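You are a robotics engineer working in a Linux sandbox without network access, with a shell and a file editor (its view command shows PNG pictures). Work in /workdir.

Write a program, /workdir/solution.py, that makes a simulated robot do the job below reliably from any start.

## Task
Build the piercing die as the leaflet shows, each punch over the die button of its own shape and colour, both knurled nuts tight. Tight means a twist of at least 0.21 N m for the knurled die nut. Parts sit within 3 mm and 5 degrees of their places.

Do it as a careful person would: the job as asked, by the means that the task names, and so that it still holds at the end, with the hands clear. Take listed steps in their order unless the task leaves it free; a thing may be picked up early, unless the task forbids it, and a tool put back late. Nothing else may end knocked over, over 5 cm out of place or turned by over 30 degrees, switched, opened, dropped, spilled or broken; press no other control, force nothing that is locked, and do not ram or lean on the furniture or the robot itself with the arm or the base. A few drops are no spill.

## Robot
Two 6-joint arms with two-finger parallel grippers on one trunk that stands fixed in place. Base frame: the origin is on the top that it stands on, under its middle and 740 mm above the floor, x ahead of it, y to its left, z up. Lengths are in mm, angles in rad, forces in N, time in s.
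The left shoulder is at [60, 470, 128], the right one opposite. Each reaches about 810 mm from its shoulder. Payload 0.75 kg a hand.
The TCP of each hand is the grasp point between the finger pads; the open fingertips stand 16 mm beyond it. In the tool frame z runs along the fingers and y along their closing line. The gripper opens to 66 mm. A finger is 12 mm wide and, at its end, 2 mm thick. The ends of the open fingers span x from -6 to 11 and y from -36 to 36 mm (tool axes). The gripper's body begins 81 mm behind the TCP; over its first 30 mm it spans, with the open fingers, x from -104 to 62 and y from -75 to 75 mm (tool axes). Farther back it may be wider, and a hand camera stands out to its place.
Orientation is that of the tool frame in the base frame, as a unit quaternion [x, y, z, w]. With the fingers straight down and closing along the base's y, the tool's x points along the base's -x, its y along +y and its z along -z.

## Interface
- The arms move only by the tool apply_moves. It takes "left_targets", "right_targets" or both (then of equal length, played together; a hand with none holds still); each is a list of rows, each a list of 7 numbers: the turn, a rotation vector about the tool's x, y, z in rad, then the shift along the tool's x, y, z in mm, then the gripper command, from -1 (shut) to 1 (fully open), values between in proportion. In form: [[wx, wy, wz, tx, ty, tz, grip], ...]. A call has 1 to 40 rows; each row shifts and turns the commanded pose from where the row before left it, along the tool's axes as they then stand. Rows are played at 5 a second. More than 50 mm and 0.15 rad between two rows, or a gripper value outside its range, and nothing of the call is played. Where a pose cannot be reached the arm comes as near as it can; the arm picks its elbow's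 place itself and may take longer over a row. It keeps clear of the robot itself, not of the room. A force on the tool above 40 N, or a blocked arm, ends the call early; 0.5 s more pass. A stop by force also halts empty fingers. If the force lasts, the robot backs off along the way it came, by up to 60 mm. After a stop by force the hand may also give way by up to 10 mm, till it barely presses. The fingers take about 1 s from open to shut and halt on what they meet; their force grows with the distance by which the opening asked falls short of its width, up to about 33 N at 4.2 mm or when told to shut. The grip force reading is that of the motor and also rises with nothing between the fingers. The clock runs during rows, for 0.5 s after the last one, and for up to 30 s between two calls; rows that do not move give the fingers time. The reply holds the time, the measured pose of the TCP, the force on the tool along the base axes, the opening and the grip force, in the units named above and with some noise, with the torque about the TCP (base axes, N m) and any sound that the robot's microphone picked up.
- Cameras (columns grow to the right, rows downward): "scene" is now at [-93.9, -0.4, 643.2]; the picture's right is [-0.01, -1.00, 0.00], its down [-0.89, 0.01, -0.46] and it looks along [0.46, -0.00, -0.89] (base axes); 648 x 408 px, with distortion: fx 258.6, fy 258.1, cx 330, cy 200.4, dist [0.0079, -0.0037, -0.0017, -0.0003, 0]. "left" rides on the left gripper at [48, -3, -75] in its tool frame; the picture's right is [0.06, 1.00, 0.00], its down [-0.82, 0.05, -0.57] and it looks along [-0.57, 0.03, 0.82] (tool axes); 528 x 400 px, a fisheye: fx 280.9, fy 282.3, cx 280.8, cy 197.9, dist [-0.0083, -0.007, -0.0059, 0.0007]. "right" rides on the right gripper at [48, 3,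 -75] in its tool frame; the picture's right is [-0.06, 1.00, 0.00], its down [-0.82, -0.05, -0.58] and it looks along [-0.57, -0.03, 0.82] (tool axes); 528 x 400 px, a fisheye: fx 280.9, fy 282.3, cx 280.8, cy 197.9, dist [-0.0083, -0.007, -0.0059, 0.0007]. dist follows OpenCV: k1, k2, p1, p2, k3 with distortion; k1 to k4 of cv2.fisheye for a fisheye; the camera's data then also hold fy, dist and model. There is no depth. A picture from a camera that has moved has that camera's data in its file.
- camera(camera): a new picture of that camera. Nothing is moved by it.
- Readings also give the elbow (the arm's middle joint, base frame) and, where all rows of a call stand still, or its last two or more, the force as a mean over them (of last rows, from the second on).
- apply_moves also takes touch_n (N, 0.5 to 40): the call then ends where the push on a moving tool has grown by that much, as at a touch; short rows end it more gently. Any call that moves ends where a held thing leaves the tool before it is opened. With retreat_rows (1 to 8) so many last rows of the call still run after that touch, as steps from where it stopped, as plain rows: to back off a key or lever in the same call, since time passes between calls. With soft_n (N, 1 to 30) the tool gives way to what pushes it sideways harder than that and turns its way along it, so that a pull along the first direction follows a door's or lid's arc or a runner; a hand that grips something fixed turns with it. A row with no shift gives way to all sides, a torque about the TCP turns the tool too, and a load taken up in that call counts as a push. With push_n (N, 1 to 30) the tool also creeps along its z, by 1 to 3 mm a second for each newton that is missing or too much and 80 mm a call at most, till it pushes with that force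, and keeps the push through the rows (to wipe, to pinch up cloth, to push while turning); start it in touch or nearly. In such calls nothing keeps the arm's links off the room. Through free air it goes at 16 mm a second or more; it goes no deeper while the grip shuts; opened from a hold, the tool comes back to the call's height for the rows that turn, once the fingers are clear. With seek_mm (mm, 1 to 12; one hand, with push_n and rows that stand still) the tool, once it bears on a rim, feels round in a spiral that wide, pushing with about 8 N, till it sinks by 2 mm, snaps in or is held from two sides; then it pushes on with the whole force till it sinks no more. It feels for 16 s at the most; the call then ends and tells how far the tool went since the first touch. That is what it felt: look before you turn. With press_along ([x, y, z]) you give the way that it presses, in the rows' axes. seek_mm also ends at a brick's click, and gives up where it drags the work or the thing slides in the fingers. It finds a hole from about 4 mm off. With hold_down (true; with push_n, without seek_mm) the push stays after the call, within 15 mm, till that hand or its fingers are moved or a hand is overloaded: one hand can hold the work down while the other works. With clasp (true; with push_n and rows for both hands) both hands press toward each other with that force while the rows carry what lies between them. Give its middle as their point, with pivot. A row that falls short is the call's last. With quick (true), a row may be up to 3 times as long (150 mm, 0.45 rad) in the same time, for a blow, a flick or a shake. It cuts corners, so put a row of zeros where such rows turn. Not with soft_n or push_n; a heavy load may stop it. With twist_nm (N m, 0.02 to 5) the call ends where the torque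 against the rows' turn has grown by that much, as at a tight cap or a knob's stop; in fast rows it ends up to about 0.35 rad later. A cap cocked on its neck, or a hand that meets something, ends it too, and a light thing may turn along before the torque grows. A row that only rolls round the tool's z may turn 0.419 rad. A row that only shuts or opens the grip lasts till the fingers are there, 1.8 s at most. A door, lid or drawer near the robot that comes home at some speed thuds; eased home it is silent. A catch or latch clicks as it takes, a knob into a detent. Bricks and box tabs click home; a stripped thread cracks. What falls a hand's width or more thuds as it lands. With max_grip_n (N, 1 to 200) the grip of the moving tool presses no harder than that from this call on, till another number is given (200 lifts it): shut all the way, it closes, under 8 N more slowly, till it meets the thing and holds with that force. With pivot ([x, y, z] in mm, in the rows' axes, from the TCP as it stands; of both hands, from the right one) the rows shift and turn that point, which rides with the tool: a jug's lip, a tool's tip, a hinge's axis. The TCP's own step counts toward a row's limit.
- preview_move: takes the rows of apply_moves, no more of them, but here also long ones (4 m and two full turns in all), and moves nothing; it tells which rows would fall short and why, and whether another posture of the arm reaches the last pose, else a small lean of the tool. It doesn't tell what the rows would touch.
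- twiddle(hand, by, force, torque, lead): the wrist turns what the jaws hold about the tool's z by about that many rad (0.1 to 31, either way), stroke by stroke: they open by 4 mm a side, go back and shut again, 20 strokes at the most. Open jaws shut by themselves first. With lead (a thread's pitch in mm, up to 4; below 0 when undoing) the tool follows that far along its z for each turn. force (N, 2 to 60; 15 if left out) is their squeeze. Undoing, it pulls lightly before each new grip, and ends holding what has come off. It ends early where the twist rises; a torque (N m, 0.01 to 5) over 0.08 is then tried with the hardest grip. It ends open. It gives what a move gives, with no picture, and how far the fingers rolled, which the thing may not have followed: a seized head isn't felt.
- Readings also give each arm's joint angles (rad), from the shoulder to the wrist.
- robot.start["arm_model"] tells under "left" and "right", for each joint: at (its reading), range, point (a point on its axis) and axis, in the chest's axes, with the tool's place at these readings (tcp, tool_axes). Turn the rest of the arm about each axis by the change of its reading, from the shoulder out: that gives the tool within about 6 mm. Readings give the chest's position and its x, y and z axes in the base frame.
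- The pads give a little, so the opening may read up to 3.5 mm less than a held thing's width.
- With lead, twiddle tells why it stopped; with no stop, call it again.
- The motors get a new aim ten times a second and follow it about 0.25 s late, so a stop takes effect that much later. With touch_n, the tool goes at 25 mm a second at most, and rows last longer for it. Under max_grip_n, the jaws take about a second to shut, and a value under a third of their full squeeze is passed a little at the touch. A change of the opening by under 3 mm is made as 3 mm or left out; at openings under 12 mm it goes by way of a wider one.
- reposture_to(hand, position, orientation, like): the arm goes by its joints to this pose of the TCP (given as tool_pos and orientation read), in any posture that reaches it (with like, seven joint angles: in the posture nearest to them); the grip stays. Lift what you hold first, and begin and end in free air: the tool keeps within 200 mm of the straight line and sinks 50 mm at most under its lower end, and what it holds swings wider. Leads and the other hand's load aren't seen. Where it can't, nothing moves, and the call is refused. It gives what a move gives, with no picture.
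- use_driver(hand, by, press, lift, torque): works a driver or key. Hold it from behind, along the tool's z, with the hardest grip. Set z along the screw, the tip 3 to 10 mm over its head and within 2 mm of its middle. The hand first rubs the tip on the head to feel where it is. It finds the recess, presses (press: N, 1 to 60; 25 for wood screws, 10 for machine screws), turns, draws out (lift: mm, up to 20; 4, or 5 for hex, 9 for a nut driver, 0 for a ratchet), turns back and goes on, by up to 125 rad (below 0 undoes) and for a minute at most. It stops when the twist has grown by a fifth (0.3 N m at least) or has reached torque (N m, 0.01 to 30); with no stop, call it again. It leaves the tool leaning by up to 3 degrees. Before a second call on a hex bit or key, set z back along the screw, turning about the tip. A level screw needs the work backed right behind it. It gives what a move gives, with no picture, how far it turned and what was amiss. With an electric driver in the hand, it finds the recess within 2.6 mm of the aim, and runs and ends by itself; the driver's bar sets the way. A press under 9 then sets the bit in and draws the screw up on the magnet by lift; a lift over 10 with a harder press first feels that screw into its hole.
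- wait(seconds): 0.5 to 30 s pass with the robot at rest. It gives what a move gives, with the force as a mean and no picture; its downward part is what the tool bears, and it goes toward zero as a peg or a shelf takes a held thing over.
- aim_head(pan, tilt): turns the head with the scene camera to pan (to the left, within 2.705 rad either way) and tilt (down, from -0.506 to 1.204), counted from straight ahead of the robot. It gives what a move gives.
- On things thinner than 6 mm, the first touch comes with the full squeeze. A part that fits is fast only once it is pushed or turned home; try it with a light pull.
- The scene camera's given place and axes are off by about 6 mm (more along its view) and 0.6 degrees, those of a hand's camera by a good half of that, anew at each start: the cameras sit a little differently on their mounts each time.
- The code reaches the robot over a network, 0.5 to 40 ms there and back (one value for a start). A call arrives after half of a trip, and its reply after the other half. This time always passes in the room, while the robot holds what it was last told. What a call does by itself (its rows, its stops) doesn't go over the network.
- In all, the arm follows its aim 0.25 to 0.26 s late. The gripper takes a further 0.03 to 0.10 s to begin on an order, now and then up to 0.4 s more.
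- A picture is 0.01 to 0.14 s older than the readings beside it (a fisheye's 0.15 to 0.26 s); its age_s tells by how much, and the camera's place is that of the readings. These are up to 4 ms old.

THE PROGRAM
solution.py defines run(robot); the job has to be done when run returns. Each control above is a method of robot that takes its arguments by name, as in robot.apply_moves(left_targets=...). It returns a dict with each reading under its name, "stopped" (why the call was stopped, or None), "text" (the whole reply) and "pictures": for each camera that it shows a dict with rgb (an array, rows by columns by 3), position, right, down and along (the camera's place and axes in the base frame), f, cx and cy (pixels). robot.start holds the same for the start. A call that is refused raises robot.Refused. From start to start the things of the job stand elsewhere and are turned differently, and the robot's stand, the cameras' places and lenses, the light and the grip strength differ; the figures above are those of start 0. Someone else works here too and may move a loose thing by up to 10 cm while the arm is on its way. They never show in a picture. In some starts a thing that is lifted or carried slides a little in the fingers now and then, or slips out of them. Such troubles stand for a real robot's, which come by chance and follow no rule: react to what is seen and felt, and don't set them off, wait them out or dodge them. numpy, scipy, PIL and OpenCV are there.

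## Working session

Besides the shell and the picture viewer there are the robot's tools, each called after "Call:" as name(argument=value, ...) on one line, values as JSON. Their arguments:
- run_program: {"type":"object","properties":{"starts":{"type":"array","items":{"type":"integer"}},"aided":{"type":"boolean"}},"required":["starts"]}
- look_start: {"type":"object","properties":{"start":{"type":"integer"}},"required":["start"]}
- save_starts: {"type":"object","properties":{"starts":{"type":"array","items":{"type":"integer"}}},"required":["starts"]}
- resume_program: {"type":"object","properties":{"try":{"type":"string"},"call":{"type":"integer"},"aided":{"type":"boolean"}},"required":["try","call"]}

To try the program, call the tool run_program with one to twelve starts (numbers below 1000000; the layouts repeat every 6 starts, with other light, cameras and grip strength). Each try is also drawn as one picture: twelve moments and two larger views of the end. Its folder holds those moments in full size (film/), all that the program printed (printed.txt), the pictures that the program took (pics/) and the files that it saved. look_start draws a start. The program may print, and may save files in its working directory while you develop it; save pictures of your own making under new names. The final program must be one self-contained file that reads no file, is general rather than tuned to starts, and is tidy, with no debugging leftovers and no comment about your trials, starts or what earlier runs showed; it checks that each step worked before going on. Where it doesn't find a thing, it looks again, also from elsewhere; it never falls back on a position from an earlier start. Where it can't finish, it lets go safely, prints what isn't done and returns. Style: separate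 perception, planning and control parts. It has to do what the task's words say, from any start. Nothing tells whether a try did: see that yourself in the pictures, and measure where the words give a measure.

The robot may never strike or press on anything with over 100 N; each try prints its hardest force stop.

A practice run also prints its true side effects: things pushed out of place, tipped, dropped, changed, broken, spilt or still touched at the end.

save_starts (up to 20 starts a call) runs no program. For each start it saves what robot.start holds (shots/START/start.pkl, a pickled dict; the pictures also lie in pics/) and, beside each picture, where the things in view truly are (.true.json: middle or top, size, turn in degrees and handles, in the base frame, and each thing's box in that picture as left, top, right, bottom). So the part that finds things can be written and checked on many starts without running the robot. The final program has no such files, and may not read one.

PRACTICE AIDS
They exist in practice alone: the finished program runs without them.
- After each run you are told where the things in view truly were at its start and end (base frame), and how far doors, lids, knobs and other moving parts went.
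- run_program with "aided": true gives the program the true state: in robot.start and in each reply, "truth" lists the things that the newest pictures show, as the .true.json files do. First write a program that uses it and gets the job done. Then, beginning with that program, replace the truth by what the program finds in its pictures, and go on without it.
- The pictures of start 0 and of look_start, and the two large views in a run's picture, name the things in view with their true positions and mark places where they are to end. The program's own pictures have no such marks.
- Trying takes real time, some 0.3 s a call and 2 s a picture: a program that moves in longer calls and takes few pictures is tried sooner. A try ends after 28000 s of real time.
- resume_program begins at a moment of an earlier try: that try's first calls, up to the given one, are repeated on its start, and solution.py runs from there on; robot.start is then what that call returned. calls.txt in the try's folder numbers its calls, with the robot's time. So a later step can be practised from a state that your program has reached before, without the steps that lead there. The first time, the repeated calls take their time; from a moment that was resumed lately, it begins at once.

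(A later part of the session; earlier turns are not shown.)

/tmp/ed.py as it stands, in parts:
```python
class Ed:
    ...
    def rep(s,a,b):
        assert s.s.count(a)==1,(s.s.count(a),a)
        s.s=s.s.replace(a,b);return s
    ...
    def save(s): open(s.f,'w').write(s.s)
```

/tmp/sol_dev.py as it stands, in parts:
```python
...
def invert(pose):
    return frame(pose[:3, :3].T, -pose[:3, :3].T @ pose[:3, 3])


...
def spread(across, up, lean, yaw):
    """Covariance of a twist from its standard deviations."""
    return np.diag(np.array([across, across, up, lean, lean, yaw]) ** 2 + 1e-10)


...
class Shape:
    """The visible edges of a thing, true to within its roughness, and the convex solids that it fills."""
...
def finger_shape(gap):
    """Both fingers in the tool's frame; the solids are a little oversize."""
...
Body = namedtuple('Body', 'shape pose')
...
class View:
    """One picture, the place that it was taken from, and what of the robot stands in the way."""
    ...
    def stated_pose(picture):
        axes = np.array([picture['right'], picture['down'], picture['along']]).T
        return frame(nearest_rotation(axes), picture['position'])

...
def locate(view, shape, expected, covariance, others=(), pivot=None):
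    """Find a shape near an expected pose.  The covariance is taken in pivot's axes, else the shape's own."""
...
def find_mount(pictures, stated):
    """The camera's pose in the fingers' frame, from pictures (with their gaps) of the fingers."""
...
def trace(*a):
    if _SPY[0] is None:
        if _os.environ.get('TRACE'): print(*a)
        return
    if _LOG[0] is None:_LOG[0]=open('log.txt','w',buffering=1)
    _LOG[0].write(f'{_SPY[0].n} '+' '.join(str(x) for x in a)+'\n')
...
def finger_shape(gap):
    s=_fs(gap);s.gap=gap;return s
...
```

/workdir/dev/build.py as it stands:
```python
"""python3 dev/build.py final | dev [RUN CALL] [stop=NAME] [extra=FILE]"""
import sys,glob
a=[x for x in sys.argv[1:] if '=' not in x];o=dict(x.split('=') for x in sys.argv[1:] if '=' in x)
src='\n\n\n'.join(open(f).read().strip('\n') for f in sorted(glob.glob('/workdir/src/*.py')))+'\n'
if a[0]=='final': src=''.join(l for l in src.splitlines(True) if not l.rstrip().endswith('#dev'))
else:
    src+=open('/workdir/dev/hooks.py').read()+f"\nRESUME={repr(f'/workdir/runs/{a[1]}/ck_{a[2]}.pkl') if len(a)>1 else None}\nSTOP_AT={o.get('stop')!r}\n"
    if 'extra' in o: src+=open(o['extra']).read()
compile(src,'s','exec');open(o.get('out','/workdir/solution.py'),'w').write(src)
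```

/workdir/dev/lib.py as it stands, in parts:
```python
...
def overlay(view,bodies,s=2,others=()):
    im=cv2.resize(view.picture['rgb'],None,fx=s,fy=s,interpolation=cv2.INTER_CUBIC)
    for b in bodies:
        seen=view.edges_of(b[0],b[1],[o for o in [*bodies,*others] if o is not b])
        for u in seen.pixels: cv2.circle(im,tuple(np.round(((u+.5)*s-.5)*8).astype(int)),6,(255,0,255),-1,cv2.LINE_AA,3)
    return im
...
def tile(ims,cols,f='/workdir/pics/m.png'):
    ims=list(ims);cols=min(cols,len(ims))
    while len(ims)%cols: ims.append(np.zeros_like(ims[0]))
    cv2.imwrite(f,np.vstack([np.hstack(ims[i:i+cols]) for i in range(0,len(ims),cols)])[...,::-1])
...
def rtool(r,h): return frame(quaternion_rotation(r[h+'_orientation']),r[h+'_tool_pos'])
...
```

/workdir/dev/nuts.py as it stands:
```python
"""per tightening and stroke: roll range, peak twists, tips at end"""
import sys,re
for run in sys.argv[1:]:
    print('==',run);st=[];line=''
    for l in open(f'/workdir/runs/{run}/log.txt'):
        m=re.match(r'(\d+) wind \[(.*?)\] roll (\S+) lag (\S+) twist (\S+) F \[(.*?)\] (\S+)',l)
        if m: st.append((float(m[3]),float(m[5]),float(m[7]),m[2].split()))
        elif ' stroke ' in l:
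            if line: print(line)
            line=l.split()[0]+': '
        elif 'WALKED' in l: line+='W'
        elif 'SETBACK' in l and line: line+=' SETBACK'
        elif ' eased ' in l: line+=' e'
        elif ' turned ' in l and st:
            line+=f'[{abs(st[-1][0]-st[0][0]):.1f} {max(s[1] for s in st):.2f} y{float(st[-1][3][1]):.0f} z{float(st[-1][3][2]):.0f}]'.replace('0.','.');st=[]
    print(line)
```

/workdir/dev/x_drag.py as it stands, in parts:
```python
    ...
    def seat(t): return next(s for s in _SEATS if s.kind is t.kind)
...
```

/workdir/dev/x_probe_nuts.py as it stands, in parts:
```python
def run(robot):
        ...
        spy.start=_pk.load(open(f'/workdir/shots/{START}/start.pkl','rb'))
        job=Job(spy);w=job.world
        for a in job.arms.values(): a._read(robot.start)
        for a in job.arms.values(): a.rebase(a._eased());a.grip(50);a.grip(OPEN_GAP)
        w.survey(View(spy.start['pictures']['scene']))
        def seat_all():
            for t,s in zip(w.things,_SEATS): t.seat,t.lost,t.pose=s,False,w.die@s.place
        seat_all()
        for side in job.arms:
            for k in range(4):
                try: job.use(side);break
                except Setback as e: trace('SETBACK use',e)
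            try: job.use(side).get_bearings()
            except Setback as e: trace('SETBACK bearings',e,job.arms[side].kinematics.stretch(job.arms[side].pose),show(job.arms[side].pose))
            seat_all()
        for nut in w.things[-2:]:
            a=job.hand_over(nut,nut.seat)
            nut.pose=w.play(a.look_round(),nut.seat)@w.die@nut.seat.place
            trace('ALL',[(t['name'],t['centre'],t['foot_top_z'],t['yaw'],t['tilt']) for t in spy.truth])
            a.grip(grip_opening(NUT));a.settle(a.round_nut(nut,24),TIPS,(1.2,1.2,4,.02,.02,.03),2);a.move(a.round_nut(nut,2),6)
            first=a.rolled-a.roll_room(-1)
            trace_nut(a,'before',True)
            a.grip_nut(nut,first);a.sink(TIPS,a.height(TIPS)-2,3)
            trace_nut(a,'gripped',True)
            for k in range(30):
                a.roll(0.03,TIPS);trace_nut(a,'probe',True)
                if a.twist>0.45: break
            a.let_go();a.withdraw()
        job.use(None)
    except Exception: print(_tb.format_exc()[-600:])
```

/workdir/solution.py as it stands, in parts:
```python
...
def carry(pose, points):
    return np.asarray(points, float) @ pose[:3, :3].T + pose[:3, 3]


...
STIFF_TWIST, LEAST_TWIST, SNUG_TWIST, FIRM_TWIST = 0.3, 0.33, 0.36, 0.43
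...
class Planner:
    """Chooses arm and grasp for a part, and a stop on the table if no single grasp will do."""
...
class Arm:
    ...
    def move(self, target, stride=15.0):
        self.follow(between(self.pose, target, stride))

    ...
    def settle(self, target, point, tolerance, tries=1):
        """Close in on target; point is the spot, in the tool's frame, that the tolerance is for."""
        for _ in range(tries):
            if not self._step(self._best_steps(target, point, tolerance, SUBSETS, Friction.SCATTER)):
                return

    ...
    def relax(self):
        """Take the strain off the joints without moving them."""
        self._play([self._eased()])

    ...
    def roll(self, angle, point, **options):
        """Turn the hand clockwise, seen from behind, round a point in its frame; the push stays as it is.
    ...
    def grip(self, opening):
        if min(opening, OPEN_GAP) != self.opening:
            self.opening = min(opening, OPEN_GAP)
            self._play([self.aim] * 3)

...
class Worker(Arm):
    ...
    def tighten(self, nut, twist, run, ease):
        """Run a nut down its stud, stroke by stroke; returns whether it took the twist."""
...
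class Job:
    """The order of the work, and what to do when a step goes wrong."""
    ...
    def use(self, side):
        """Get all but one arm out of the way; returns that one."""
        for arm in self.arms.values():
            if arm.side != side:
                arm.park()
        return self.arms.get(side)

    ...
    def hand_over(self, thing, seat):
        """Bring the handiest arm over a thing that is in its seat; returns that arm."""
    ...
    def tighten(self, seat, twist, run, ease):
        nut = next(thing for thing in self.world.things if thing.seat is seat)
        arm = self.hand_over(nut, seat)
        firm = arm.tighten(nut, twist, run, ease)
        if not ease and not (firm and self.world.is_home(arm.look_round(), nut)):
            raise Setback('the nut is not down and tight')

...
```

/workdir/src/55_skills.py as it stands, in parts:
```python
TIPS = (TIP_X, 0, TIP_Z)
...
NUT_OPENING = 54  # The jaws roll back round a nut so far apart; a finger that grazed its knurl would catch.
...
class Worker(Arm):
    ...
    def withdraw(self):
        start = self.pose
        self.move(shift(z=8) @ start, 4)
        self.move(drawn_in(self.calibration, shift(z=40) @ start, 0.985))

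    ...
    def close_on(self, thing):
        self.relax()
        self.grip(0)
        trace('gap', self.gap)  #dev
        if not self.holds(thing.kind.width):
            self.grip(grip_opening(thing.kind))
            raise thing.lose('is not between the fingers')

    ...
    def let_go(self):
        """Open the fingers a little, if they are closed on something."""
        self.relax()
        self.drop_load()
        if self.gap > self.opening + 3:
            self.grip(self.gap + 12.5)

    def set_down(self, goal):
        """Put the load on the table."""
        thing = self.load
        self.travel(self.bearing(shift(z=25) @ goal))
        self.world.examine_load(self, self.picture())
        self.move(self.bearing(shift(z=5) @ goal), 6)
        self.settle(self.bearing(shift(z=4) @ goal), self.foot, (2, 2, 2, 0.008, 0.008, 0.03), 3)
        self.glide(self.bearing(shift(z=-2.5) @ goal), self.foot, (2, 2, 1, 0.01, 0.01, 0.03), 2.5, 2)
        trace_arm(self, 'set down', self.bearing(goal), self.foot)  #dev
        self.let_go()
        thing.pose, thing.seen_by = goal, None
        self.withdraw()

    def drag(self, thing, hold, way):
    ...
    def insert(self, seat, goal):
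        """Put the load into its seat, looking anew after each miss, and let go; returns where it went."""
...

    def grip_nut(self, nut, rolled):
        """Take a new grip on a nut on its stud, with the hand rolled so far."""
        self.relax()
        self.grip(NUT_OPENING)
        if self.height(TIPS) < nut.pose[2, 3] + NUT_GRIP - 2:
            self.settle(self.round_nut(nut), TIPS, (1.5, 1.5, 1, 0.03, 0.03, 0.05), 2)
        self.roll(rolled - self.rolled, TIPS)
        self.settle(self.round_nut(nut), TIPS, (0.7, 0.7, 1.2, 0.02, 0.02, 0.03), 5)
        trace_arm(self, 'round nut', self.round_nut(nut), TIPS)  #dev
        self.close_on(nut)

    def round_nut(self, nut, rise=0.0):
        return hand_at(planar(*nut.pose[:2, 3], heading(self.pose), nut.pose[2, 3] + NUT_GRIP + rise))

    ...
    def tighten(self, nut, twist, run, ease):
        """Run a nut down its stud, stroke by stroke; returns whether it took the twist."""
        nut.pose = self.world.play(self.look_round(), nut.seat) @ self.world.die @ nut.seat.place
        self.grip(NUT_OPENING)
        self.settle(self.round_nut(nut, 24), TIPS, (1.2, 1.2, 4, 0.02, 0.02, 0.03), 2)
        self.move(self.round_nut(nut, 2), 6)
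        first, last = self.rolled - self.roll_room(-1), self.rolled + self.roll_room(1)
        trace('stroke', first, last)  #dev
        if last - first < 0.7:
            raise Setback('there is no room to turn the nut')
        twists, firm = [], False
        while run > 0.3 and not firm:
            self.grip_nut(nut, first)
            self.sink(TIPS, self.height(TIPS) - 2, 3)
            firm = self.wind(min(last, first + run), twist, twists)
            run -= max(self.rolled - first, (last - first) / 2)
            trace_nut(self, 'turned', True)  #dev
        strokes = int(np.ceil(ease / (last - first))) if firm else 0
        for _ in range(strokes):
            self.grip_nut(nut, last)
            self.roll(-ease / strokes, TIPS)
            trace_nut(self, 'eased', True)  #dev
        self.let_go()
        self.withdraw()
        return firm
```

Call:
resume_program(try="040_start59", call=2193, aided=true)

```text
start 59: the program ran to its end; ended at 2745 s after 176 calls; force stops 0; side effects: none; picture: runs/048_start59/film.png
truly, at the start (base frame, mm): die pillar middle [230.0, 305.0, 56.0], turned -90.0 degrees; die pillar middle [230.0, 267.0, 56.0], turned -90.0 degrees; round die button middle [130.0, 223.0, 10.0], turned -88.0 degrees; diamond die button middle [165.0, 109.0, 10.0], turned -118.0 degrees; cross die button middle [172.0, 165.0, 10.0], turned -122.0 degrees; bronze stripper middle [34.0, 195.0, 5.0], turned -76.0 degrees; pillar spring middle [77.0, 63.0, 23.0], turned -88.0 degrees; pillar spring middle [44.0, -78.0, 23.0], turned -71.0 degrees; punch plate middle [147.0, -305.0, 23.0], turned -75.0 degrees; round piercing punch middle [230.0, 185.0, 30.0], turned -90.0 degrees; diamond piercing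 punch middle [230.0, 143.0, 30.0], turned -90.0 degrees; cross piercing punch middle [230.0, 227.0, 30.0], turned -90.0 degrees; top shoe middle [270.0, -261.0, 17.0], turned -104.0 degrees; knurled die nut middle [24.0, -179.0, 10.0], turned 85.0 degrees; knurled die nut middle [29.0, -316.0, 10.0], turned 109.0 degrees; leaflet middle [472.0, -13.0, 133.0], turned -85.0 degrees
truly, at the end (base frame, mm): die pillar middle [159.0, -135.0, 55.0], turned -121.0 degrees; die pillar middle [161.0, 35.0, 55.0], turned -82.0 degrees; bronze stripper middle [160.0, -50.0, 40.0], turned -90.0 degrees; pillar spring middle [161.0, 35.0, 45.0], turned -164.0 degrees; pillar spring middle [160.0, -135.0, 45.0], turned -71.0 degrees; punch plate middle [160.0, -49.0, 90.0], turned -91.0 degrees; top shoe middle [161.0, -50.0, 105.0], turned -91.0 degrees; knurled die nut middle [161.0, 9.0, 110.0], turned -46.0 degrees; knurled die nut middle [160.0, -107.0, 110.0], turned -125.0 degrees; leaflet middle [472.0, -13.0, 133.0], turned -85.0 degrees
Traceback (most recent call last):
  File "solution.py", line 2840, in run
    trace('RESULT',a.tighten(nut,FIRM_TWIST,90,0))
                   ~~~~~~~~~^^^^^^^^^^^^^^^^^^^^^
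  File "solution.py", line 2484, in tighten
    self.grip_nut(nut, first)
    ~~~~~~~~~~~~~^^^^^^^^^^^^
  File "solution.py", line 2445, in grip_nut
    self.close_on(nut)
    ~~~~~~~~~~~~~^^^^^
  File "solution.py", line 2225, in close_on
    raise thing.lose('is not between the fingers')
<run_path>.Setback: the nut is not between the fingers
```

```bash
cd /workdir; cp /tmp/solution_040.py solution.py; d=$(ls -d runs/*_start59 | tail -1); echo $d; python3 dev/nuts.py ${d#runs/}; grep "RESULT\|turned\|eased\|lost aim\| gap " $d/log.txt | sed -E "s/ +/ /g; s/\.0\b//g; s/\('shoe[^)]*\), //" | cut -c1-170 | head -60
```

```text
runs/048_start59
== 048_start59
75: W[.3 .18 y10 z113]W[.3 .20 y9 z113]W[.3 .14 y10 z113]W[.3 .11 y9 z113]W[.0 .21 y8 z113]W[.0 .20 y9 z113]
81 gap 24.1
87 turned [151.8 10. 112.9] roll 2.11 lag -19 twist 0.18 F [-9 12 7] 20.2 [(' nut', [163, 7, 111], [101, 121], -41, 1)]
97 gap 24.8
103 turned [151.4 9.4 113. ] roll 2.11 lag -17 twist 0.2 F [-8 10 5] 19.8 [(' nut', [163, 7, 111], [101, 121], -41, 1)]
113 gap 25
119 turned [152. 9.6 113.1] roll 2.13 lag -16 twist 0.14 F [-6 6 11] 20.6 [(' nut', [163, 7, 111], [101, 121], -43, 1)]
129 gap 25
135 turned [151.6 9.1 113.3] roll 2.11 lag -14 twist 0.11 F [-10 15 6] 18.4 [(' nut', [163, 7, 111], [101, 121], -46, 2)]
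145 gap 23.8
150 turned [157.2 8. 113. ] roll 2.47 lag -19 twist 0.21 F [-5 8 2] 22.7 [(' nut', [162, 8, 111], [101, 120], -46, 0)]
160 gap 23.8
165 turned [157.3 8.8 112.6] roll 2.49 lag -22 twist 0.2 F [-6 19 0] 22.9 [(' nut', [162, 8, 111], [101, 120], -47, 0)]
175 gap 19.7
```

```bash
cd /workdir; ls runs/040_start59/pics | grep png | sort -n | head -14 | tr '\n' ' '; echo; ls runs/048_start59/pics | grep png | sort -n | awk -F_ '$1>2200' | head -14 | tr '\n' ' '; echo; ls runs/048_start59/pics | wc -l; cat runs/040_start59/pics/$(ls runs/040_start59/pics | grep left.json | sort -n | head -1) | tr -d '\n ' | cut -c1-500; echo; cat dev/lib.py | head -40; sed -n 955,1010p /tmp/solution_040.py; cat dev/fits2.py | head -30
```

```text
000_left.png 000_right.png 000_scene.png 006_scene.png 012_left.png 014_left.png 016_left.png 017_left.png 021_left.png 025_left.png 028_left.png 032_left.png 035_left.png 039_left.png 
2282_left.png 2284_left.png 2286_left.png 2287_left.png 2290_left.png 2293_left.png 2296_left.png 2299_left.png 2302_left.png 2305_left.png 2311_right.png 2313_right.png 2315_right.png 2316_right.png 
54
{"position":[275.2,309.6,421.1],"right":[-0.0594,0.9982,0.0062],"down":[0.8208,0.0454,0.5694],"along":[0.5682,0.0388,-0.822],"f":280.9,"cx":280.8,"cy":197.9,"fy":282.3,"dist":[-0.0083,-0.007,-0.0059,0.0007],"model":"fisheye","age_s":0.231}

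"""dev helper: loads all src modules into one namespace"""
import glob as _g, pickle, sys, time
for _f in sorted(_g.glob('/workdir/src/*.py')): exec(compile(open(_f).read(),_f,'exec'))
exec(open('/workdir/dev/hooks.py').read());RESUME=STOP_AT=None
np.set_printoptions(precision=2,suppress=True,linewidth=200)
def overlay(view,bodies,s=2,others=()):
    im=cv2.resize(view.picture['rgb'],None,fx=s,fy=s,interpolation=cv2.INTER_CUBIC)
    for b in bodies:
        seen=view.edges_of(b[0],b[1],[o for o in [*bodies,*others] if o is not b])
        for u in seen.pixels: cv2.circle(im,tuple(np.round(((u+.5)*s-.5)*8).astype(int)),6,(255,0,255),-1,cv2.LINE_AA,3)
    return im
def crop(view,body,others=(),size=260,margin=12,extra=()):
    lo,hi=body[0].bounds;c=np.array([[x,y,z] for x in(lo[0],hi[0]) for y in(lo[1],hi[1]) for z in(lo[2],hi[2])])
    uv=np.clip(view.project(carry(body[1],c)),0,(527,399) if view.image.shape[1]==528 else (647,407));m=(uv.min(0)+uv.max(0))/2;r=(uv.max(0)-uv.min(0)).max()/2+margin;s=size/(2*r)
    im=cv2.warpAffine(view.picture['rgb'],np.array([[s,0,size/2-s*m[0]],[0,s,size/2-s*m[1]]]),(size,size),flags=cv2.INTER_CUBIC)
    for b,col in [(body,(255,0,255))]+[(e,(0,255,255)) for e in extra]:
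        for u in view.edges_of(b[0],b[1],[o for o in (*others,body) if o is not b and o[1] is not b[1]]).pixels: cv2.circle(im,tuple(np.round(((u-m)*s+size/2)*8).astype(int)),6,col,-1,cv2.LINE_AA,3)
    return im
def tile(ims,cols,f='/workdir/pics/m.png'):
    ims=list(ims);cols=min(cols,len(ims))
    while len(ims)%cols: ims.append(np.zeros_like(ims[0]))
    cv2.imwrite(f,np.vstack([np.hstack(ims[i:i+cols]) for i in range(0,len(ims),cols)])[...,::-1])
def put(im,t,y=12): cv2.putText(im,t,(3,y),0,.42,(0,0,0),3);cv2.putText(im,t,(3,y),0,.42,(255,255,0),1);return im
def rtool(r,h): return frame(quaternion_rotation(r[h+'_orientation']),r[h+'_tool_pos'])
def show(M): return np.r_[M[:3,3],np.degrees(vector_of(M[:3,:3]))].round(2)

def load_fit(run,k):
    d=pickle.load(open(f'/workdir/runs/{run}/dbg/{k:04d}.pkl','rb'));pic=dict(d['meta'],rgb=cv2.imdecode(d['pic'],1))
    d['view']=View(pic,d['pose'],[Body(finger_shape(g),p) for g,p in d['screens'] if g is not None]);d['others']=[Body(_KINDS[n].shape,p) for n,p in d['others'] if n];d['kind']=_KINDS[d['shape']];d['shape']=d['kind'].shape;return d
def load_job(run,n):
    import lib;return _U(open(f'/workdir/runs/{run}/ck_{n}.pkl','rb')).load()
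# ================================================================ arm model

JOINTS = [0, 1, 3, 4, 5, 6]
SHOULDER, ELBOW, ROLL, LIGHT_JOINTS = 1, 2, 5, [0, 4, 5]


class Kinematics:
    """The arm as its motors tell it."""

    def __init__(self, start, side):
        model = start['arm_model'][side]
        chest = frame(np.array(start['chest axes']).T, start['chest position'])
        self.rest = np.array(model['at'])[JOINTS]
        self.limits = np.array(model['range'])[JOINTS]
        self.points = carry(chest, np.array(model['point'])[JOINTS])
        axes = np.array(model['axis'])[JOINTS] @ chest[:3, :3].T
        self.axes = axes / np.linalg.norm(axes, axis=1)[:, None]
        self.tool = chest @ frame(nearest_rotation(np.array(model['tool_axes']).T), model['tcp'])
        self.shoulder, self.sense = self.points[1], np.sign(self.axes[0][2])
        self.wrist = carry(invert(self.tool), self.points[4])
        self.span = np.linalg.norm(self.points[2] - self.points[1]) + np.linalg.norm(self.points[4] - self.points[2])

    def chain(self, joints):
        """The tool's pose, and a point on and the direction of each joint's axis."""
        rotation, offset = np.eye(3), np.zeros(3)
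        points, axes = np.empty((6, 3)), np.empty((6, 3))
        for k, angle in enumerate(joints - self.rest):
            points[k], axes[k] = rotation @ self.points[k] + offset, rotation @ self.axes[k]
            rotation = rotation @ rotation_of(self.axes[k] * angle)
            offset = points[k] - rotation @ self.points[k]
        return frame(rotation, offset) @ self.tool, points, axes

    def pose(self, joints):
        return self.chain(joints)[0]

    def solve(self, target, seed):
        """The joints nearest to seed that put the tool at target, or None."""
        joints = np.array(seed, float)
        for _ in range(40):
            pose, points, axes = self.chain(joints)
            miss = np.r_[target[:3, 3] - pose[:3, 3], vector_of(target[:3, :3] @ pose[:3, :3].T)]
            if np.abs(miss[:3]).max() < 0.003 and np.abs(miss[3:]).max() < 2e-5:
                return joints
            jacobian = np.vstack([np.cross(axes, pose[:3, 3] - points).T, axes.T])
            step = np.linalg.solve(jacobian + 1e-9 * np.eye(6), miss)
            joints += step * min(1, 0.4 / np.abs(step).max())
        return None

    def reconcile(self, reading, joints):
        """The joints that agree best with both rounded readings, the tool's pose and the joints' angles."""
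        pose, points, axes = self.chain(joints)
        jacobian = np.vstack([np.cross(axes, pose[:3, 3] - points).T / 0.08, axes.T / 0.001])
        miss = np.r_[(reading - pose)[:3, 3] / 0.08, vector_of(reading[:3, :3] @ pose[:3, :3].T) / 0.001]
        return joints + np.linalg.solve(jacobian.T @ jacobian + np.eye(6) / 0.0004 ** 2, jacobian.T @ miss)

    def stretch(self, target):
"""python3 dev/fits2.py size cols RUN:k,k RUN:k ... -> pics/m.png  (full uncropped-scale window round the thing; prefix r = raw)"""
import sys;sys.path.insert(0,'/workdir/dev')
from lib import *
size=int(sys.argv[1]);ims=[]
for a in sys.argv[3:]:
    run,ks=a.split(':');run=run if '_' in run else '018_start'+run
    for k in ks.split(','):
        d=load_fit(run,int(k));ims.append(put(crop(d['view'],Body(d['shape'],d['fit']),d['others'],size,25),f"{run[-1]}:{k} {d['tag']} {d['q']:.2f}"))
tile(ims,int(sys.argv[2]))
```

```bash
cd /workdir; cat > dev/t_mount.py <<'E'
import sys;sys.path.insert(0,'/workdir/dev')
from lib import *
import json,glob,os
def pic(f): d=json.load(open(f[:-4]+'.json'));d['rgb']=cv2.imread(f)[...,::-1].copy();return d
st=pickle.load(open('shots/59/start.pkl','rb'))
ims=[]
for run in sys.argv[1:]:
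    for side in ('left','right'):
        stated=invert(rtool(st,side))@View.stated_pose(st['pictures'][side])
        fs=sorted((f for f in glob.glob(f'runs/{run}/pics/*_{side}.png') if not os.path.basename(f).startswith('000')),key=lambda f:int(os.path.basename(f).split('_')[0]))[:3]
        ps=[(pic(f),g) for f,g in zip(fs,(39.5,19.5,65.9))]
        m=find_mount(ps,stated);q=[]
        for p,g in ps:
            o=Shape();o.pieces=finger_shape(g).pieces
            fit=locate(View(p,m),o,np.eye(4),spread(.1,.1,0,0));q.append(round(float(fit.quality),2))
            if side=='left': ims.append(overlay(View(p,m),[Body(o,np.eye(4))],1))
        print(run,side,(m-stated)[:3,3],q)
tile(ims[:6],3)
E
python3 dev/t_mount.py 040_start59 048_start59 040_start48 040_start49 040_start50 040_start51 040_start52 040_start53 040_start54 040_start55 040_start56 040_start57 040_start58; cp pics/m.png /tmp/mount.png; python3 dev/fits2.py 330 3 048_start59:1,2,3,4,5,6; grep "fit#" runs/048_start59/log.txt | head -16 | sed -E "s/ +/ /g"
```

```text
040_start59 left [-1.35  1.74  2.59] [0.9, 0.81, 0.93]
040_start59 right [ 5.11 -1.92 -2.12] [0.88, 0.81, 0.9]
048_start59 left [-1.22  1.75  2.13] [0.95, 0.95, 0.95]
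048_start59 right [ 5.38 -1.89 -2.78] [0.92, 0.89, 0.93]
040_start48 left [1.65 0.84 4.31] [0.87, 0.8, 0.87]
040_start48 right [ 4.03 -0.38 -1.14] [0.9, 0.77, 0.9]
040_start49 left [0.89 2.49 6.8 ] [0.8, 0.72, 0.89]
040_start49 right [-0.93 -2.69  0.02] [0.87, 0.72, 0.89]
040_start50 left [ 1.62 -0.07  0.64] [0.79, 0.72, 0.67]
040_start50 right [-1.3   1.46 -0.71] [0.85, 0.76, 0.84]
040_start51 left [-2.07  0.76  2.28] [0.85, 0.79, 0.89]
040_start51 right [ 4.13 -0.2  -1.97] [0.8, 0.7, 0.74]
040_start52 left [ 3.38 -0.41 -3.32] [0.84, 0.78, 0.83]
040_start52 right [-0.15 -0.21 -3.16] [0.79, 0.79, 0.72]
040_start53 left [ 0.05 -1.14  4.99] [0.85, 0.78, 0.8]
040_start53 right [-2.5   0.6   0.84] [0.86, 0.79, 0.77]
040_start54 left [ 2.89 -1.74  2.17] [0.86, 0.79, 0.86]
040_start54 right [-1.07 -0.96  0.08] [0.84, 0.74, 0.82]
040_start55 left [ 2.5  -0.4   1.42] [0.87, 0.81, 0.93]
040_start55 right [ 1.36  1.9  -2.22] [0.89, 0.78, 0.72]
040_start56 left [-3.31  2.23 -0.11] [0.86, 0.76, 0.73]
040_start56 right [-4.26  1.89 -1.04] [0.91, 0.77, 0.86]
040_start57 left [1.14 0.01 4.26] [0.84, 0.77, 0.89]
040_start57 right [-5.75  1.32  1.87] [0.88, 0.78, 0.92]
040_start58 left [ 4.   -0.47  1.65] [0.75, 0.72, 0.72]
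040_start58 right [ 4.    3.16 -0.99] [0.81, 0.71, 0.75]
17 fit#1 die 0.79 125 [-3.4 -3.6 3.7 -0.6 0.2 3.2]
20 fit#2 die 0.71 194 [ 0.3 5.2 -6.8 2.4 0.3 0.1]
23 fit#3 die 0.87 228 [ 0.5 -0.6 -2.6 2. 0.1 -0.5]
26 fit#4 die 0.6 254 [ 4.2 -2.5 8.2 -0.7 0.2 0.5]
29 fit#5 die 0.86 103 [ 3.2 -0.4 0.4 -0.2 -0.6 0.3]
32 fit#6 die 0.77 214 [-1.9 3.5 -4.1 0.2 0.2 -0.4]
35 fit#7 die 0.81 173 [-3.1 0. -0.2 0.1 -0. -0.3]
46 fit#8 die 0.73 189 [-8.2 0.6 -1.5 -0.4 0.9 5.4]
49 fit#9 die 0.89 193 [ 0.6 0.9 -1.8 1. -0.1 -0.3]
52 fit#10 die 0.89 247 [-0.5 0.9 -0.4 0.4 0.4 -0.2]
55 fit#11 die 0.87 267 [ 1. 0.8 0.5 0.1 0. -0.2]
58 fit#12 die 0.94 110 [-0.6 -0.5 -0. -0. -0.1 -0.1]
61 fit#13 die 0.95 217 [-0.1 -0.1 -0.7 0.2 0. -0.2]
64 fit#14 die 0.9 179 [ 0.5 -0.2 -0. -0. 0. -0.1]
69 fit#15 die 0.59 306 [ 0.3 0.1 1.1 -0.2 -0.1 0.1]
69 fit#16 guide punch plate 0.28 20 [-0.2 0.6 0. -0. -0. 0. ]
```

View /workdir/pics/m.png

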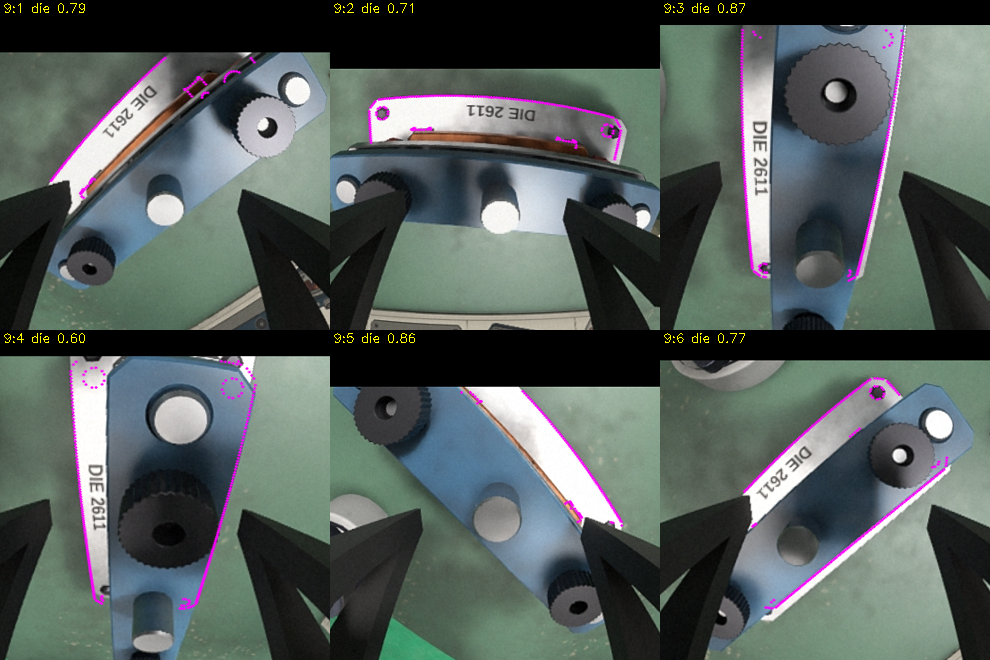

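```bash
cd /workdir/dev; python3 - <<'E'
s=open('x_probe_nuts.py').read()
s=s.replace("        for side in job.arms:\n","        job.arms['left'].parked=True\n        for side in ['right']:\n")
s=s.replace("        for nut in w.things[-2:]:\n","        Job.planner=lambda s,t,o=None:Planner({'right':s.arms['right'].calibration},s.world,t,o)\n        for nut in w.things[-2:]:\n")
s=s.replace("        job.use(None)\n    except","""        a=job.hand_over(nut,nut.seat);trace('RESULT eased',a.tighten(nut,SNUG_TWIST,90,10))
        a=job.hand_over(nut,nut.seat);trace('RESULT again',a.tighten(nut,FIRM_TWIST,90,0))
        job.use(None)
    except""")
open('x_probe_right.py','w').write(s)
E
cd ..; python3 dev/build.py dev extra=dev/x_probe_right.py; echo "START=59" >> solution.py
```

```text
(no output)
```

Call:
resume_program(try="040_start59", call=2193, aided=true)

```text
start 59: the program ran to its end; ended at 2847 s after 323 calls; force stops 0; side effects: none; picture: runs/049_start59/film.png
truly, at the start (base frame, mm): die pillar middle [230.0, 305.0, 56.0], turned -90.0 degrees; die pillar middle [230.0, 267.0, 56.0], turned -90.0 degrees; round die button middle [130.0, 223.0, 10.0], turned -88.0 degrees; diamond die button middle [165.0, 109.0, 10.0], turned -118.0 degrees; cross die button middle [172.0, 165.0, 10.0], turned -122.0 degrees; bronze stripper middle [34.0, 195.0, 5.0], turned -76.0 degrees; pillar spring middle [77.0, 63.0, 23.0], turned -88.0 degrees; pillar spring middle [44.0, -78.0, 23.0], turned -71.0 degrees; punch plate middle [147.0, -305.0, 23.0], turned -75.0 degrees; round piercing punch middle [230.0, 185.0, 30.0], turned -90.0 degrees; diamond piercing punch middle [230.0, 143.0, 30.0], turned -90.0 degrees; cross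 piercing punch middle [230.0, 227.0, 30.0], turned -90.0 degrees; top shoe middle [270.0, -261.0, 17.0], turned -104.0 degrees; knurled die nut middle [24.0, -179.0, 10.0], turned 85.0 degrees; knurled die nut middle [29.0, -316.0, 10.0], turned 109.0 degrees; leaflet middle [472.0, -13.0, 133.0], turned -85.0 degrees
truly, at the end (base frame, mm): die pillar middle [160.0, -135.0, 55.0], turned -122.0 degrees; die pillar middle [160.0, 35.0, 55.0], turned -82.0 degrees; bronze stripper middle [160.0, -50.0, 40.0], turned -90.0 degrees; pillar spring middle [160.0, 35.0, 45.0], turned -162.0 degrees; pillar spring middle [159.0, -135.0, 45.0], turned -71.0 degrees; punch plate middle [160.0, -51.0, 90.0], turned -90.0 degrees; top shoe middle [160.0, -51.0, 105.0], turned -91.0 degrees; knurled die nut middle [160.0, 7.0, 110.0], turned -36.0 degrees; knurled die nut middle [160.0, -109.0, 110.0], turned -124.0 degrees; screw carton middle [545.0, 410.0, 30.0], turned -85.0 degrees; leaflet middle [472.0, -13.0, 133.0], turned -85.0 degrees
```

```bash
cd /workdir; cp /tmp/solution_040.py solution.py; d=$(ls -d runs/*_start59 | tail -1); echo $d; python3 dev/nuts.py ${d#runs/}; grep "RESULT\|turned\|eased\|lost aim\|probe\|before\|SETB" $d/log.txt | sed -E "s/ +/ /g; s/\.0\b//g; s/\('shoe[^)]*\), //" | cut -c1-150 | head -70
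```

```text
runs/049_start59
== 049_start59
187: W[.5 .35 y-108 z112][.5 .37 y-108 z111] e e e e
276: W[.7 .46 y-107 z111][.5 .47 y-108 z110]
42 before [161.6 8.4 114.1] roll 1.53 lag 1 twist -0 F [0 2 7] 39 [(' nut', [161, 8, 111], [101, 120], -36, 0)]
58 probe [163.8 9.5 112.5] roll -2.51 lag 26 twist 0.34 F [-2 -8 5] 26.5 [(' nut', [161, 8, 110], [101, 120], -36, 0)]
60 probe [163.8 9.4 112.4] roll -2.48 lag 28 twist 0.44 F [-2 -6 6] 26.5 [(' nut', [161, 8, 110], [101, 120], -36, 0)]
62 probe [163.8 9.4 112.3] roll -2.45 lag 28 twist 0.39 F [-1 -6 6] 26.6 [(' nut', [161, 8, 110], [101, 120], -36, 0)]
64 probe [163.8 9.2 112.1] roll -2.42 lag 27 twist 0.38 F [-2 -9 4] 26.8 [(' nut', [161, 8, 110], [101, 120], -37, 0)]
66 probe [164. 9.2 111.9] roll -2.39 lag 23 twist 0.28 F [ -3 -20 2] 26.9 [(' nut', [161, 8, 110], [101, 120], -37, 0)]
68 probe [164.1 9.3 111.9] roll -2.36 lag 20 twist 0.32 F [ -2 -11 3] 27 [(' nut', [161, 8, 110], [101, 120], -37, 0)]
70 probe [164. 9.2 111.7] roll -2.33 lag 21 twist 0.3 F [ -2 -12 4] 27 [(' nut', [161, 8, 110], [101, 120], -37, 0)]
72 probe [163.9 9.2 111.5] roll -2.3 lag 21 twist 0.26 F [ -2 -11 3] 27.1 [(' nut', [161, 8, 110], [101, 120], -37, 0)]
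74 probe [163.9 9. 111.6] roll -2.26 lag 14 twist 0.24 F [ -2 -11 3] 27.1 [(' nut', [161, 8, 110], [101, 120], -37, 0)]
76 probe [164.3 9.3 111.6] roll -2.23 lag 13 twist 0.14 F [ 0 -1 8] 27.1 [(' nut', [161, 8, 110], [101, 120], -37, 0)]
78 probe [164.5 9.3 111.5] roll -2.2 lag 15 twist 0.09 F [ 1 1 14] 27 [(' nut', [161, 8, 110], [101, 120], -37, 0)]
80 probe [164.7 9.4 111. ] roll -2.17 lag 13 twist 0.08 F [ 2 8 14] 26.9 [(' nut', [161, 8, 110], [101, 120], -37, 0)]
82 probe [164.8 9.4 110.7] roll -2.14 lag 10 twist 0.11 F [ -2 -14 2] 26.8 [(' nut', [161, 8, 110], [101, 120], -37, 0)]
84 probe [164.7 9.3 110.6] roll -2.11 lag 11 twist 0.07 F [ -3 -15 1] 26.6 [(' nut', [161, 8, 110], [101, 120], -37, 0)]
86 probe [164.9 9.2 110.5] roll -2.07 lag 7 twist 0.01 F [ 2 6 11] 26.6 [(' nut', [161, 8, 110], [101, 120], -37, 0)]
88 probe [165.2 9.3 110.4] roll -2.05 lag 10 twist 0.14 F [ 2 6 11] 26.5 [(' nut', [161, 8, 110], [101, 120], -37, 0)]
90 probe [165.2 9.3 110.4] roll -2.03 lag 22 twist 0.25 F [ -3 -14 1] 26.5 [(' nut', [161, 8, 110], [101, 120], -37, 0)]
92 probe [165.7 9.1 110.3] roll -2 lag 24 twist 0.29 F [ -2 -18 0] 26.4 [(' nut', [161, 8, 110], [101, 120], -37, 0)]
94 probe [166.3 9.1 110.3] roll -1.97 lag 28 twist 0.4 F [ 2 4 10] 26.4 [(' nut', [161, 8, 110], [101, 120], -37, 0)]
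96 probe [166.1 9.2 110.3] roll -1.95 lag 32 twist 0.39 F [ 3 6 12] 26.5 [(' nut', [161, 8, 110], [101, 120], -37, 0)]
98 probe [166.2 9.2 110.3] roll -1.93 lag 39 twist 0.44 F [ -2 -14 1] 26.5 [(' nut', [161, 8, 111], [101, 120], -37, 0)]
100 probe [167.1 9. 110.3] roll -1.89 lag 32 twist 0.39 F [2 4 9] 26.5 [(' nut', [161, 8, 110], [101, 120], -37, 0)]
102 probe [167.4 8.7 110.2] roll -1.86 lag 35 twist 0.35 F [ -1 -17 -1] 26.6 [(' nut', [161, 8, 111], [101, 120], -37, 0)]
104 probe [167.9 8.8 110.3] roll -1.83 lag 33 twist 0.34 F [ 3 6 13] 26.8 [(' nut', [161, 8, 110], [101, 120], -37, 0)]
106 probe [168.3 8.6 110.3] roll -1.79 lag 28 twist 0.29 F [ 4 6 13] 26.9 [(' nut', [161, 8, 110], [101, 120], -37, 0)]
108 probe [168.6 8.5 110.4] roll -1.76 lag 23 twist 0.23 F [3 2 9] 27 [(' nut', [161, 8, 110], [101, 120], -37, 0)]
110 probe [169.2 7.9 110. ] roll -1.72 lag 10 twist 0.09 F [4 2 9] 26.6 [(' nut', [161, 8, 110], [101, 120], -37, 0)]
112 probe [169.4 7.7 110. ] roll -1.69 lag 15 twist 0.14 F [3 0 9] 26.5 [(' nut', [161, 8, 111], [101, 120], -37, 0)]
114 probe [169.8 7.4 110. ] roll -1.66 lag 14 twist 0.13 F [ 2 -10 6] 26.4 [(' nut', [161, 8, 111], [101, 120], -37, 0)]
116 probe [170. 7. 110.1] roll -1.63 lag 11 twist 0.14 F [ 3 -10 5] 26.2 [(' nut', [161, 8, 111], [101, 120], -37, 0)]
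129 before [ 161.5 -106.9 117.1] roll -0.09 lag 5 twist -0.02 F [1 0 6] 38.2 [(' nut', [159, -108, 110], [101, 120], -125, 0)]
145 probe [ 160.5 -107. 112.2] roll -2.48 lag 23 twist 0.34 F [-1 -7 2] 26.9 [(' nut', [159, -108, 110], [101, 120], -125, 0)]
147 probe [ 160.4 -107.1 112.1] roll -2.45 lag 21 twist 0.27 F [-2 -6 2] 27 [(' nut', [159, -108, 110], [101, 120], -125, 0)]
149 probe [ 160.4 -107.1 112.1] roll -2.42 lag 25 twist 0.28 F [-2 -6 2] 27 [(' nut', [159, -108, 110], [101, 120], -125, 0)]
151 probe [ 160.1 -107.1 112. ] roll -2.38 lag 18 twist 0.28 F [-1 -6 1] 27.1 [(' nut', [159, -108, 110], [101, 120], -125, 0)]
153 probe [ 160.1 -107.1 112. ] roll -2.36 lag 20 twist 0.25 F [-2 -7 2] 27.1 [(' nut', [159, -108, 110], [101, 120], -125, 0)]
155 probe [ 160.4 -107.1 112. ] roll -2.32 lag 17 twist 0.18 F [2 5 9] 27.1 [(' nut', [159, -108, 110], [101, 120], -125, 0)]
157 probe [ 160.4 -107.2 111.9] roll -2.29 lag 16 twist 0.2 F [-1 -7 3] 27 [(' nut', [159, -108, 110], [101, 120], -125, 0)]
159 probe [ 160.3 -107.3 111.9] roll -2.26 lag 12 twist 0.18 F [-2 -6 2] 27 [(' nut', [159, -108, 110], [101, 120], -125, 0)]
161 probe [ 160.4 -107.1 111.9] roll -2.23 lag 14 twist 0.08 F [ 0 -2 5] 26.9 [(' nut', [159, -108, 110], [101, 120], -125, 0)]
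163 probe [ 160.3 -107.1 111.9] roll -2.19 lag 4 twist 0.16 F [-2 -7 0] 26.6 [(' nut', [159, -108, 110], [101, 120], -125, 0)]
165 probe [ 160.2 -107.2 111.9] roll -2.16 lag 5 twist 0.06 F [1 3 5] 26.6 [(' nut', [159, -108, 110], [101, 120], -125, 0)]
167 probe [ 160.3 -107.2 111.9] roll -2.14 lag 10 twist 0.14 F [2 2 5] 26.5 [(' nut', [159, -108, 110], [101, 120], -125, 0)]
169 probe [ 160.2 -107.1 111.9] roll -2.11 lag 18 twist 0.2 F [-2 -6 2] 26.5 [(' nut', [159, -108, 110], [101, 120], -125, 0)]
171 probe [ 160.3 -107. 111.9] roll -2.09 lag 20 twist 0.32 F [ 0 -6 2] 26.5 [(' nut', [159, -108, 110], [101, 120], -125, 0)]
173 probe [ 160.2 -107.1 111.8] roll -2.06 lag 23 twist 0.37 F [ 1 -2 6] 26.5 [(' nut', [159, -108, 110], [101, 120], -125, 0)]
175 probe [ 160. -107.1 111.8] roll -2.03 lag 26 twist 0.45 F [-1 -8 0] 26.6 [(' nut', [159, -108, 110], [101, 120], -125, 0)]
206 turned [ 156.4 -108. 111.8] roll -1.97 lag 26 twist 0.35 F [-4 -8 3] 26.6 [(' nut', [159, -109, 110], [101, 120], -125, 0)]
226 turned [ 159.4 -107.7 111.3] roll -1.98 lag 35 twist 0.37 F [-1 0 7] 26.6 [(' nut', [159, -109, 110], [101, 120], -125, 0)]
234 lost aim ['stopped in row 15 (right hand): the held thing left the tool; the commanded pose is now the measured one']
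237 eased [176.9 -99.9 117.1] roll 0.62 lag 4 twist -0.09 F [-1 -6 -7] 0 [(' nut', [157, -109, 111], [101, 121], -125, 2)]
247 lost aim ['stopped in row 13 (right hand): the held thing left the tool; the commanded pose is now the measured one']
250 eased [ 178.8 -104.1 116.8] roll 0.79 lag -1 twist -0.06 F [ 2 2 -1] 0 [(' nut', [158, -108, 111], [101, 120], -125, 1)]
261 lost aim ['stopped in row 16 (right hand): the held thing left the tool; the commanded pose is now the measured one']
264 eased [175.1 -96.2 115.6] roll 0.37 lag 0 twist -0.01 F [ 1 5 -1] 0 [(' nut', [157, -109, 111], [101, 121], -125, 2)]
267 RESULT eased True
295 turned [ 155.1 -106.8 111. ] roll -1.77 lag 9 twist 0.24 F [-5 -5 1] 26.5 [(' nut', [160, -109, 110], [101, 120], -124, 0)]
316 turned [ 157.5 -108.1 110.5] roll -1.98 lag 31 twist 0.45 F [-2 -1 7] 26.6 [(' nut', [160, -109, 110], [101, 120], -124, 0)]
320 RESULT again True
```

```bash
cd /workdir/dev; python3 - <<'E'
from ed import Ed
Ed('55_skills.py').rep("""    def grip_nut(self, nut, rolled):
""",'''    def straddle(self, nut):
        """Bring the open fingers down round a nut from above."""
        self.grip(NUT_OPENING)
        self.settle(self.round_nut(nut, 24), TIPS, (1.2, 1.2, 4, 0.02, 0.02, 0.03), 2)
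        self.move(self.round_nut(nut, 2), 6)

    def stay_astride(self, nut):
        """If the hand has wandered off a nut, lift it and come down anew."""
        if np.linalg.norm((carry(self.pose, TIPS) - nut.middle)[:2]) > 9:
            trace('WANDERED', carry(self.pose, TIPS) - nut.middle)  #dev
            self.withdraw()
            self.straddle(nut)

    def grip_nut(self, nut, rolled):
''').rep("""        self.relax()
        self.grip(NUT_OPENING)
""","""        self.let_go()
        self.stay_astride(nut)
        self.grip(NUT_OPENING)
""").rep("""        self.roll(rolled - self.rolled, TIPS)
""","""        self.roll(rolled - self.rolled, TIPS)
        self.stay_astride(nut)
""").rep("""nut.seat.place
        self.grip(NUT_OPENING)
        self.settle(self.round_nut(nut, 24), TIPS, (1.2, 1.2, 4, 0.02, 0.02, 0.03), 2)
        self.move(self.round_nut(nut, 2), 6)
""","""nut.seat.place
        self.straddle(nut)
""").save()
s=open('x_probe_right.py').read()
i=s.index("            a=job.hand_over(nut,nut.seat)\n");j=s.index("        job.use(None)\n    except")
s=s[:i]+"""            a=job.hand_over(nut,nut.seat);trace('RESULT eased',a.tighten(nut,SNUG_TWIST,90,10))
            a=job.hand_over(nut,nut.seat);trace('RESULT again',a.tighten(nut,FIRM_TWIST,90,0))
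"""+s[j:]
open('x_probe_right2.py','w').write(s)
E
cd ..; diff -r /tmp/src_040 src; python3 dev/build.py dev extra=dev/x_probe_right2.py; echo "START=59" >> solution.py
```

```text
diff -r /tmp/src_040/55_skills.py src/55_skills.py
4a5
> NUT_OPENING = 54  # The jaws roll back round a nut so far apart; a finger that grazed its knurl would catch.
341a343,355
>     def straddle(self, nut):
>         """Bring the open fingers down round a nut from above."""
>         self.grip(NUT_OPENING)
>         self.settle(self.round_nut(nut, 24), TIPS, (1.2, 1.2, 4, 0.02, 0.02, 0.03), 2)
>         self.move(self.round_nut(nut, 2), 6)
> 
>     def stay_astride(self, nut):
>         """If the hand has wandered off a nut, lift it and come down anew."""
>         if np.linalg.norm((carry(self.pose, TIPS) - nut.middle)[:2]) > 9:
>             trace('WANDERED', carry(self.pose, TIPS) - nut.middle)  #dev
>             self.withdraw()
>             self.straddle(nut)
> 
344a359,360
>         self.stay_astride(nut)
>         self.grip(NUT_OPENING)
347a364
>         self.stay_astride(nut)
380,382c397
<         self.grip(grip_opening(NUT))
<         self.settle(self.round_nut(nut, 24), TIPS, (1.2, 1.2, 4, 0.02, 0.02, 0.03), 2)
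<         self.move(self.round_nut(nut, 2), 6)
---
>         self.straddle(nut)
```

Call:
resume_program(try="040_start59", call=2193, aided=true)

```text
start 59: the program ran to its end; ended at 2930 s after 302 calls; force stops 0; side effects: none; picture: runs/050_start59/film.png
truly, at the start (base frame, mm): die pillar middle [230.0, 305.0, 56.0], turned -90.0 degrees; die pillar middle [230.0, 267.0, 56.0], turned -90.0 degrees; round die button middle [130.0, 223.0, 10.0], turned -88.0 degrees; diamond die button middle [165.0, 109.0, 10.0], turned -118.0 degrees; cross die button middle [172.0, 165.0, 10.0], turned -122.0 degrees; bronze stripper middle [34.0, 195.0, 5.0], turned -76.0 degrees; pillar spring middle [77.0, 63.0, 23.0], turned -88.0 degrees; pillar spring middle [44.0, -78.0, 23.0], turned -71.0 degrees; punch plate middle [147.0, -305.0, 23.0], turned -75.0 degrees; round piercing punch middle [230.0, 185.0, 30.0], turned -90.0 degrees; diamond piercing punch middle [230.0, 143.0, 30.0], turned -90.0 degrees; cross piercing punch middle [230.0, 227.0, 30.0], turned -90.0 degrees; top shoe middle [270.0, -261.0, 17.0], turned -104.0 degrees; knurled die nut middle [24.0, -179.0, 10.0], turned 85.0 degrees; knurled die nut middle [29.0, -316.0, 10.0], turned 109.0 degrees; leaflet middle [472.0, -13.0, 133.0], turned -85.0 degrees
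truly, at the end (base frame, mm): die pillar middle [159.0, -135.0, 55.0], turned -121.0 degrees; die pillar middle [161.0, 35.0, 55.0], turned -83.0 degrees; bronze stripper middle [160.0, -50.0, 40.0], turned -90.0 degrees; pillar spring middle [161.0, 35.0, 45.0], turned -163.0 degrees; pillar spring middle [159.0, -135.0, 45.0], turned -71.0 degrees; punch plate middle [160.0, -49.0, 90.0], turned -91.0 degrees; top shoe middle [160.0, -50.0, 105.0], turned -91.0 degrees; knurled die nut middle [161.0, 9.0, 111.0], turned -24.0 degrees; knurled die nut middle [159.0, -107.0, 110.0], turned -124.0 degrees; screw carton middle [545.0, 410.0, 30.0], turned -85.0 degrees; leaflet middle [472.0, -13.0, 133.0], turned -85.0 degrees
```

```bash
cd /workdir; cp /tmp/solution_040.py solution.py; d=$(ls -d runs/*_start59 | tail -1); echo $d; python3 dev/nuts.py ${d#runs/}; grep "RESULT\|turned\|eased\|lost aim\|WANDER\|SETB\| gap " $d/log.txt | sed -E "s/ +/ /g; s/\.0\b//g; s/\('shoe[^)]*\), //" | cut -c1-140 | head -70
```

```text
runs/050_start59
== 050_start59
42: [.0 .44 y9 z112] e e e
98: [5.0 .15 y11 z112][4.5 .43 y8 z111]
183: [1.0 .40 y-107 z112] e e e e
255: [4.1 .44 y-108 z109]
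51 gap 26.5
58 turned [163.2 8.9 111.9] roll -2.44 lag 28 twist 0.39 F [-2 -8 4] 26.6 [(' nut', [161, 8, 110], [101, 120], -36, 0)]
69 gap 26.6
71 eased [161.1 8.4 111.6] roll -2.39 lag -15 twist -0.1 F [0 7 4] 26.5 [(' nut', [160, 8, 111], [102, 121], -136, 0)]
82 gap 27.1
84 eased [162.1 8.7 115.1] roll -2.42 lag -6 twist -0.05 F [-3 -9 1] 26.9 [(' nut', [160, 8, 112], [103, 122], 146, 0)]
88 RESULT eased True
107 gap 26.6
127 turned [163.1 10.9 111.6] roll 2.53 lag 11 twist 0.15 F [-2 -2 5] 26.5 [(' nut', [161, 9, 111], [102, 121], -146, 0)]
140 gap 27
170 turned [164.5 7.9 110.6] roll 2.02 lag 26 twist 0.43 F [ 0 -8 9] 26.6 [(' nut', [161, 9, 111], [101, 120], -24, 0)]
174 RESULT again True
192 gap 26.9
203 turned [ 162.2 -107.2 111.7] roll -1.44 lag 29 twist 0.4 F [-3 -8 2] 26.9 [(' nut', [160, -108, 110], [101, 120], -124, 0)]
214 gap 26.9
216 eased [ 160.9 -104.7 113.1] roll -0.87 lag -17 twist -0.14 F [1 5 0] 27.2 [(' nut', [160, -108, 110], [101, 120], -124, 0)]
227 gap 26.8
229 eased [ 161.4 -105.2 113.1] roll -0.85 lag -22 twist -0.18 F [ 2 10 2] 27.2 [(' nut', [160, -108, 110], [101, 120], -123, 0)]
240 gap 26.8
242 eased [ 161.7 -106.2 112.2] roll -0.87 lag -15 twist -0.2 F [-1 -3 -1] 27.2 [(' nut', [160, -108, 110], [101, 120], -123, 0)]
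246 RESULT eased True
264 gap 26.9
296 turned [ 164.2 -108.4 109.4] roll 1.62 lag 37 twist 0.44 F [ 3 -5 4] 26.6 [(' nut', [159, -108, 110], [101, 120], -124, 0)]
300 RESULT again True
```

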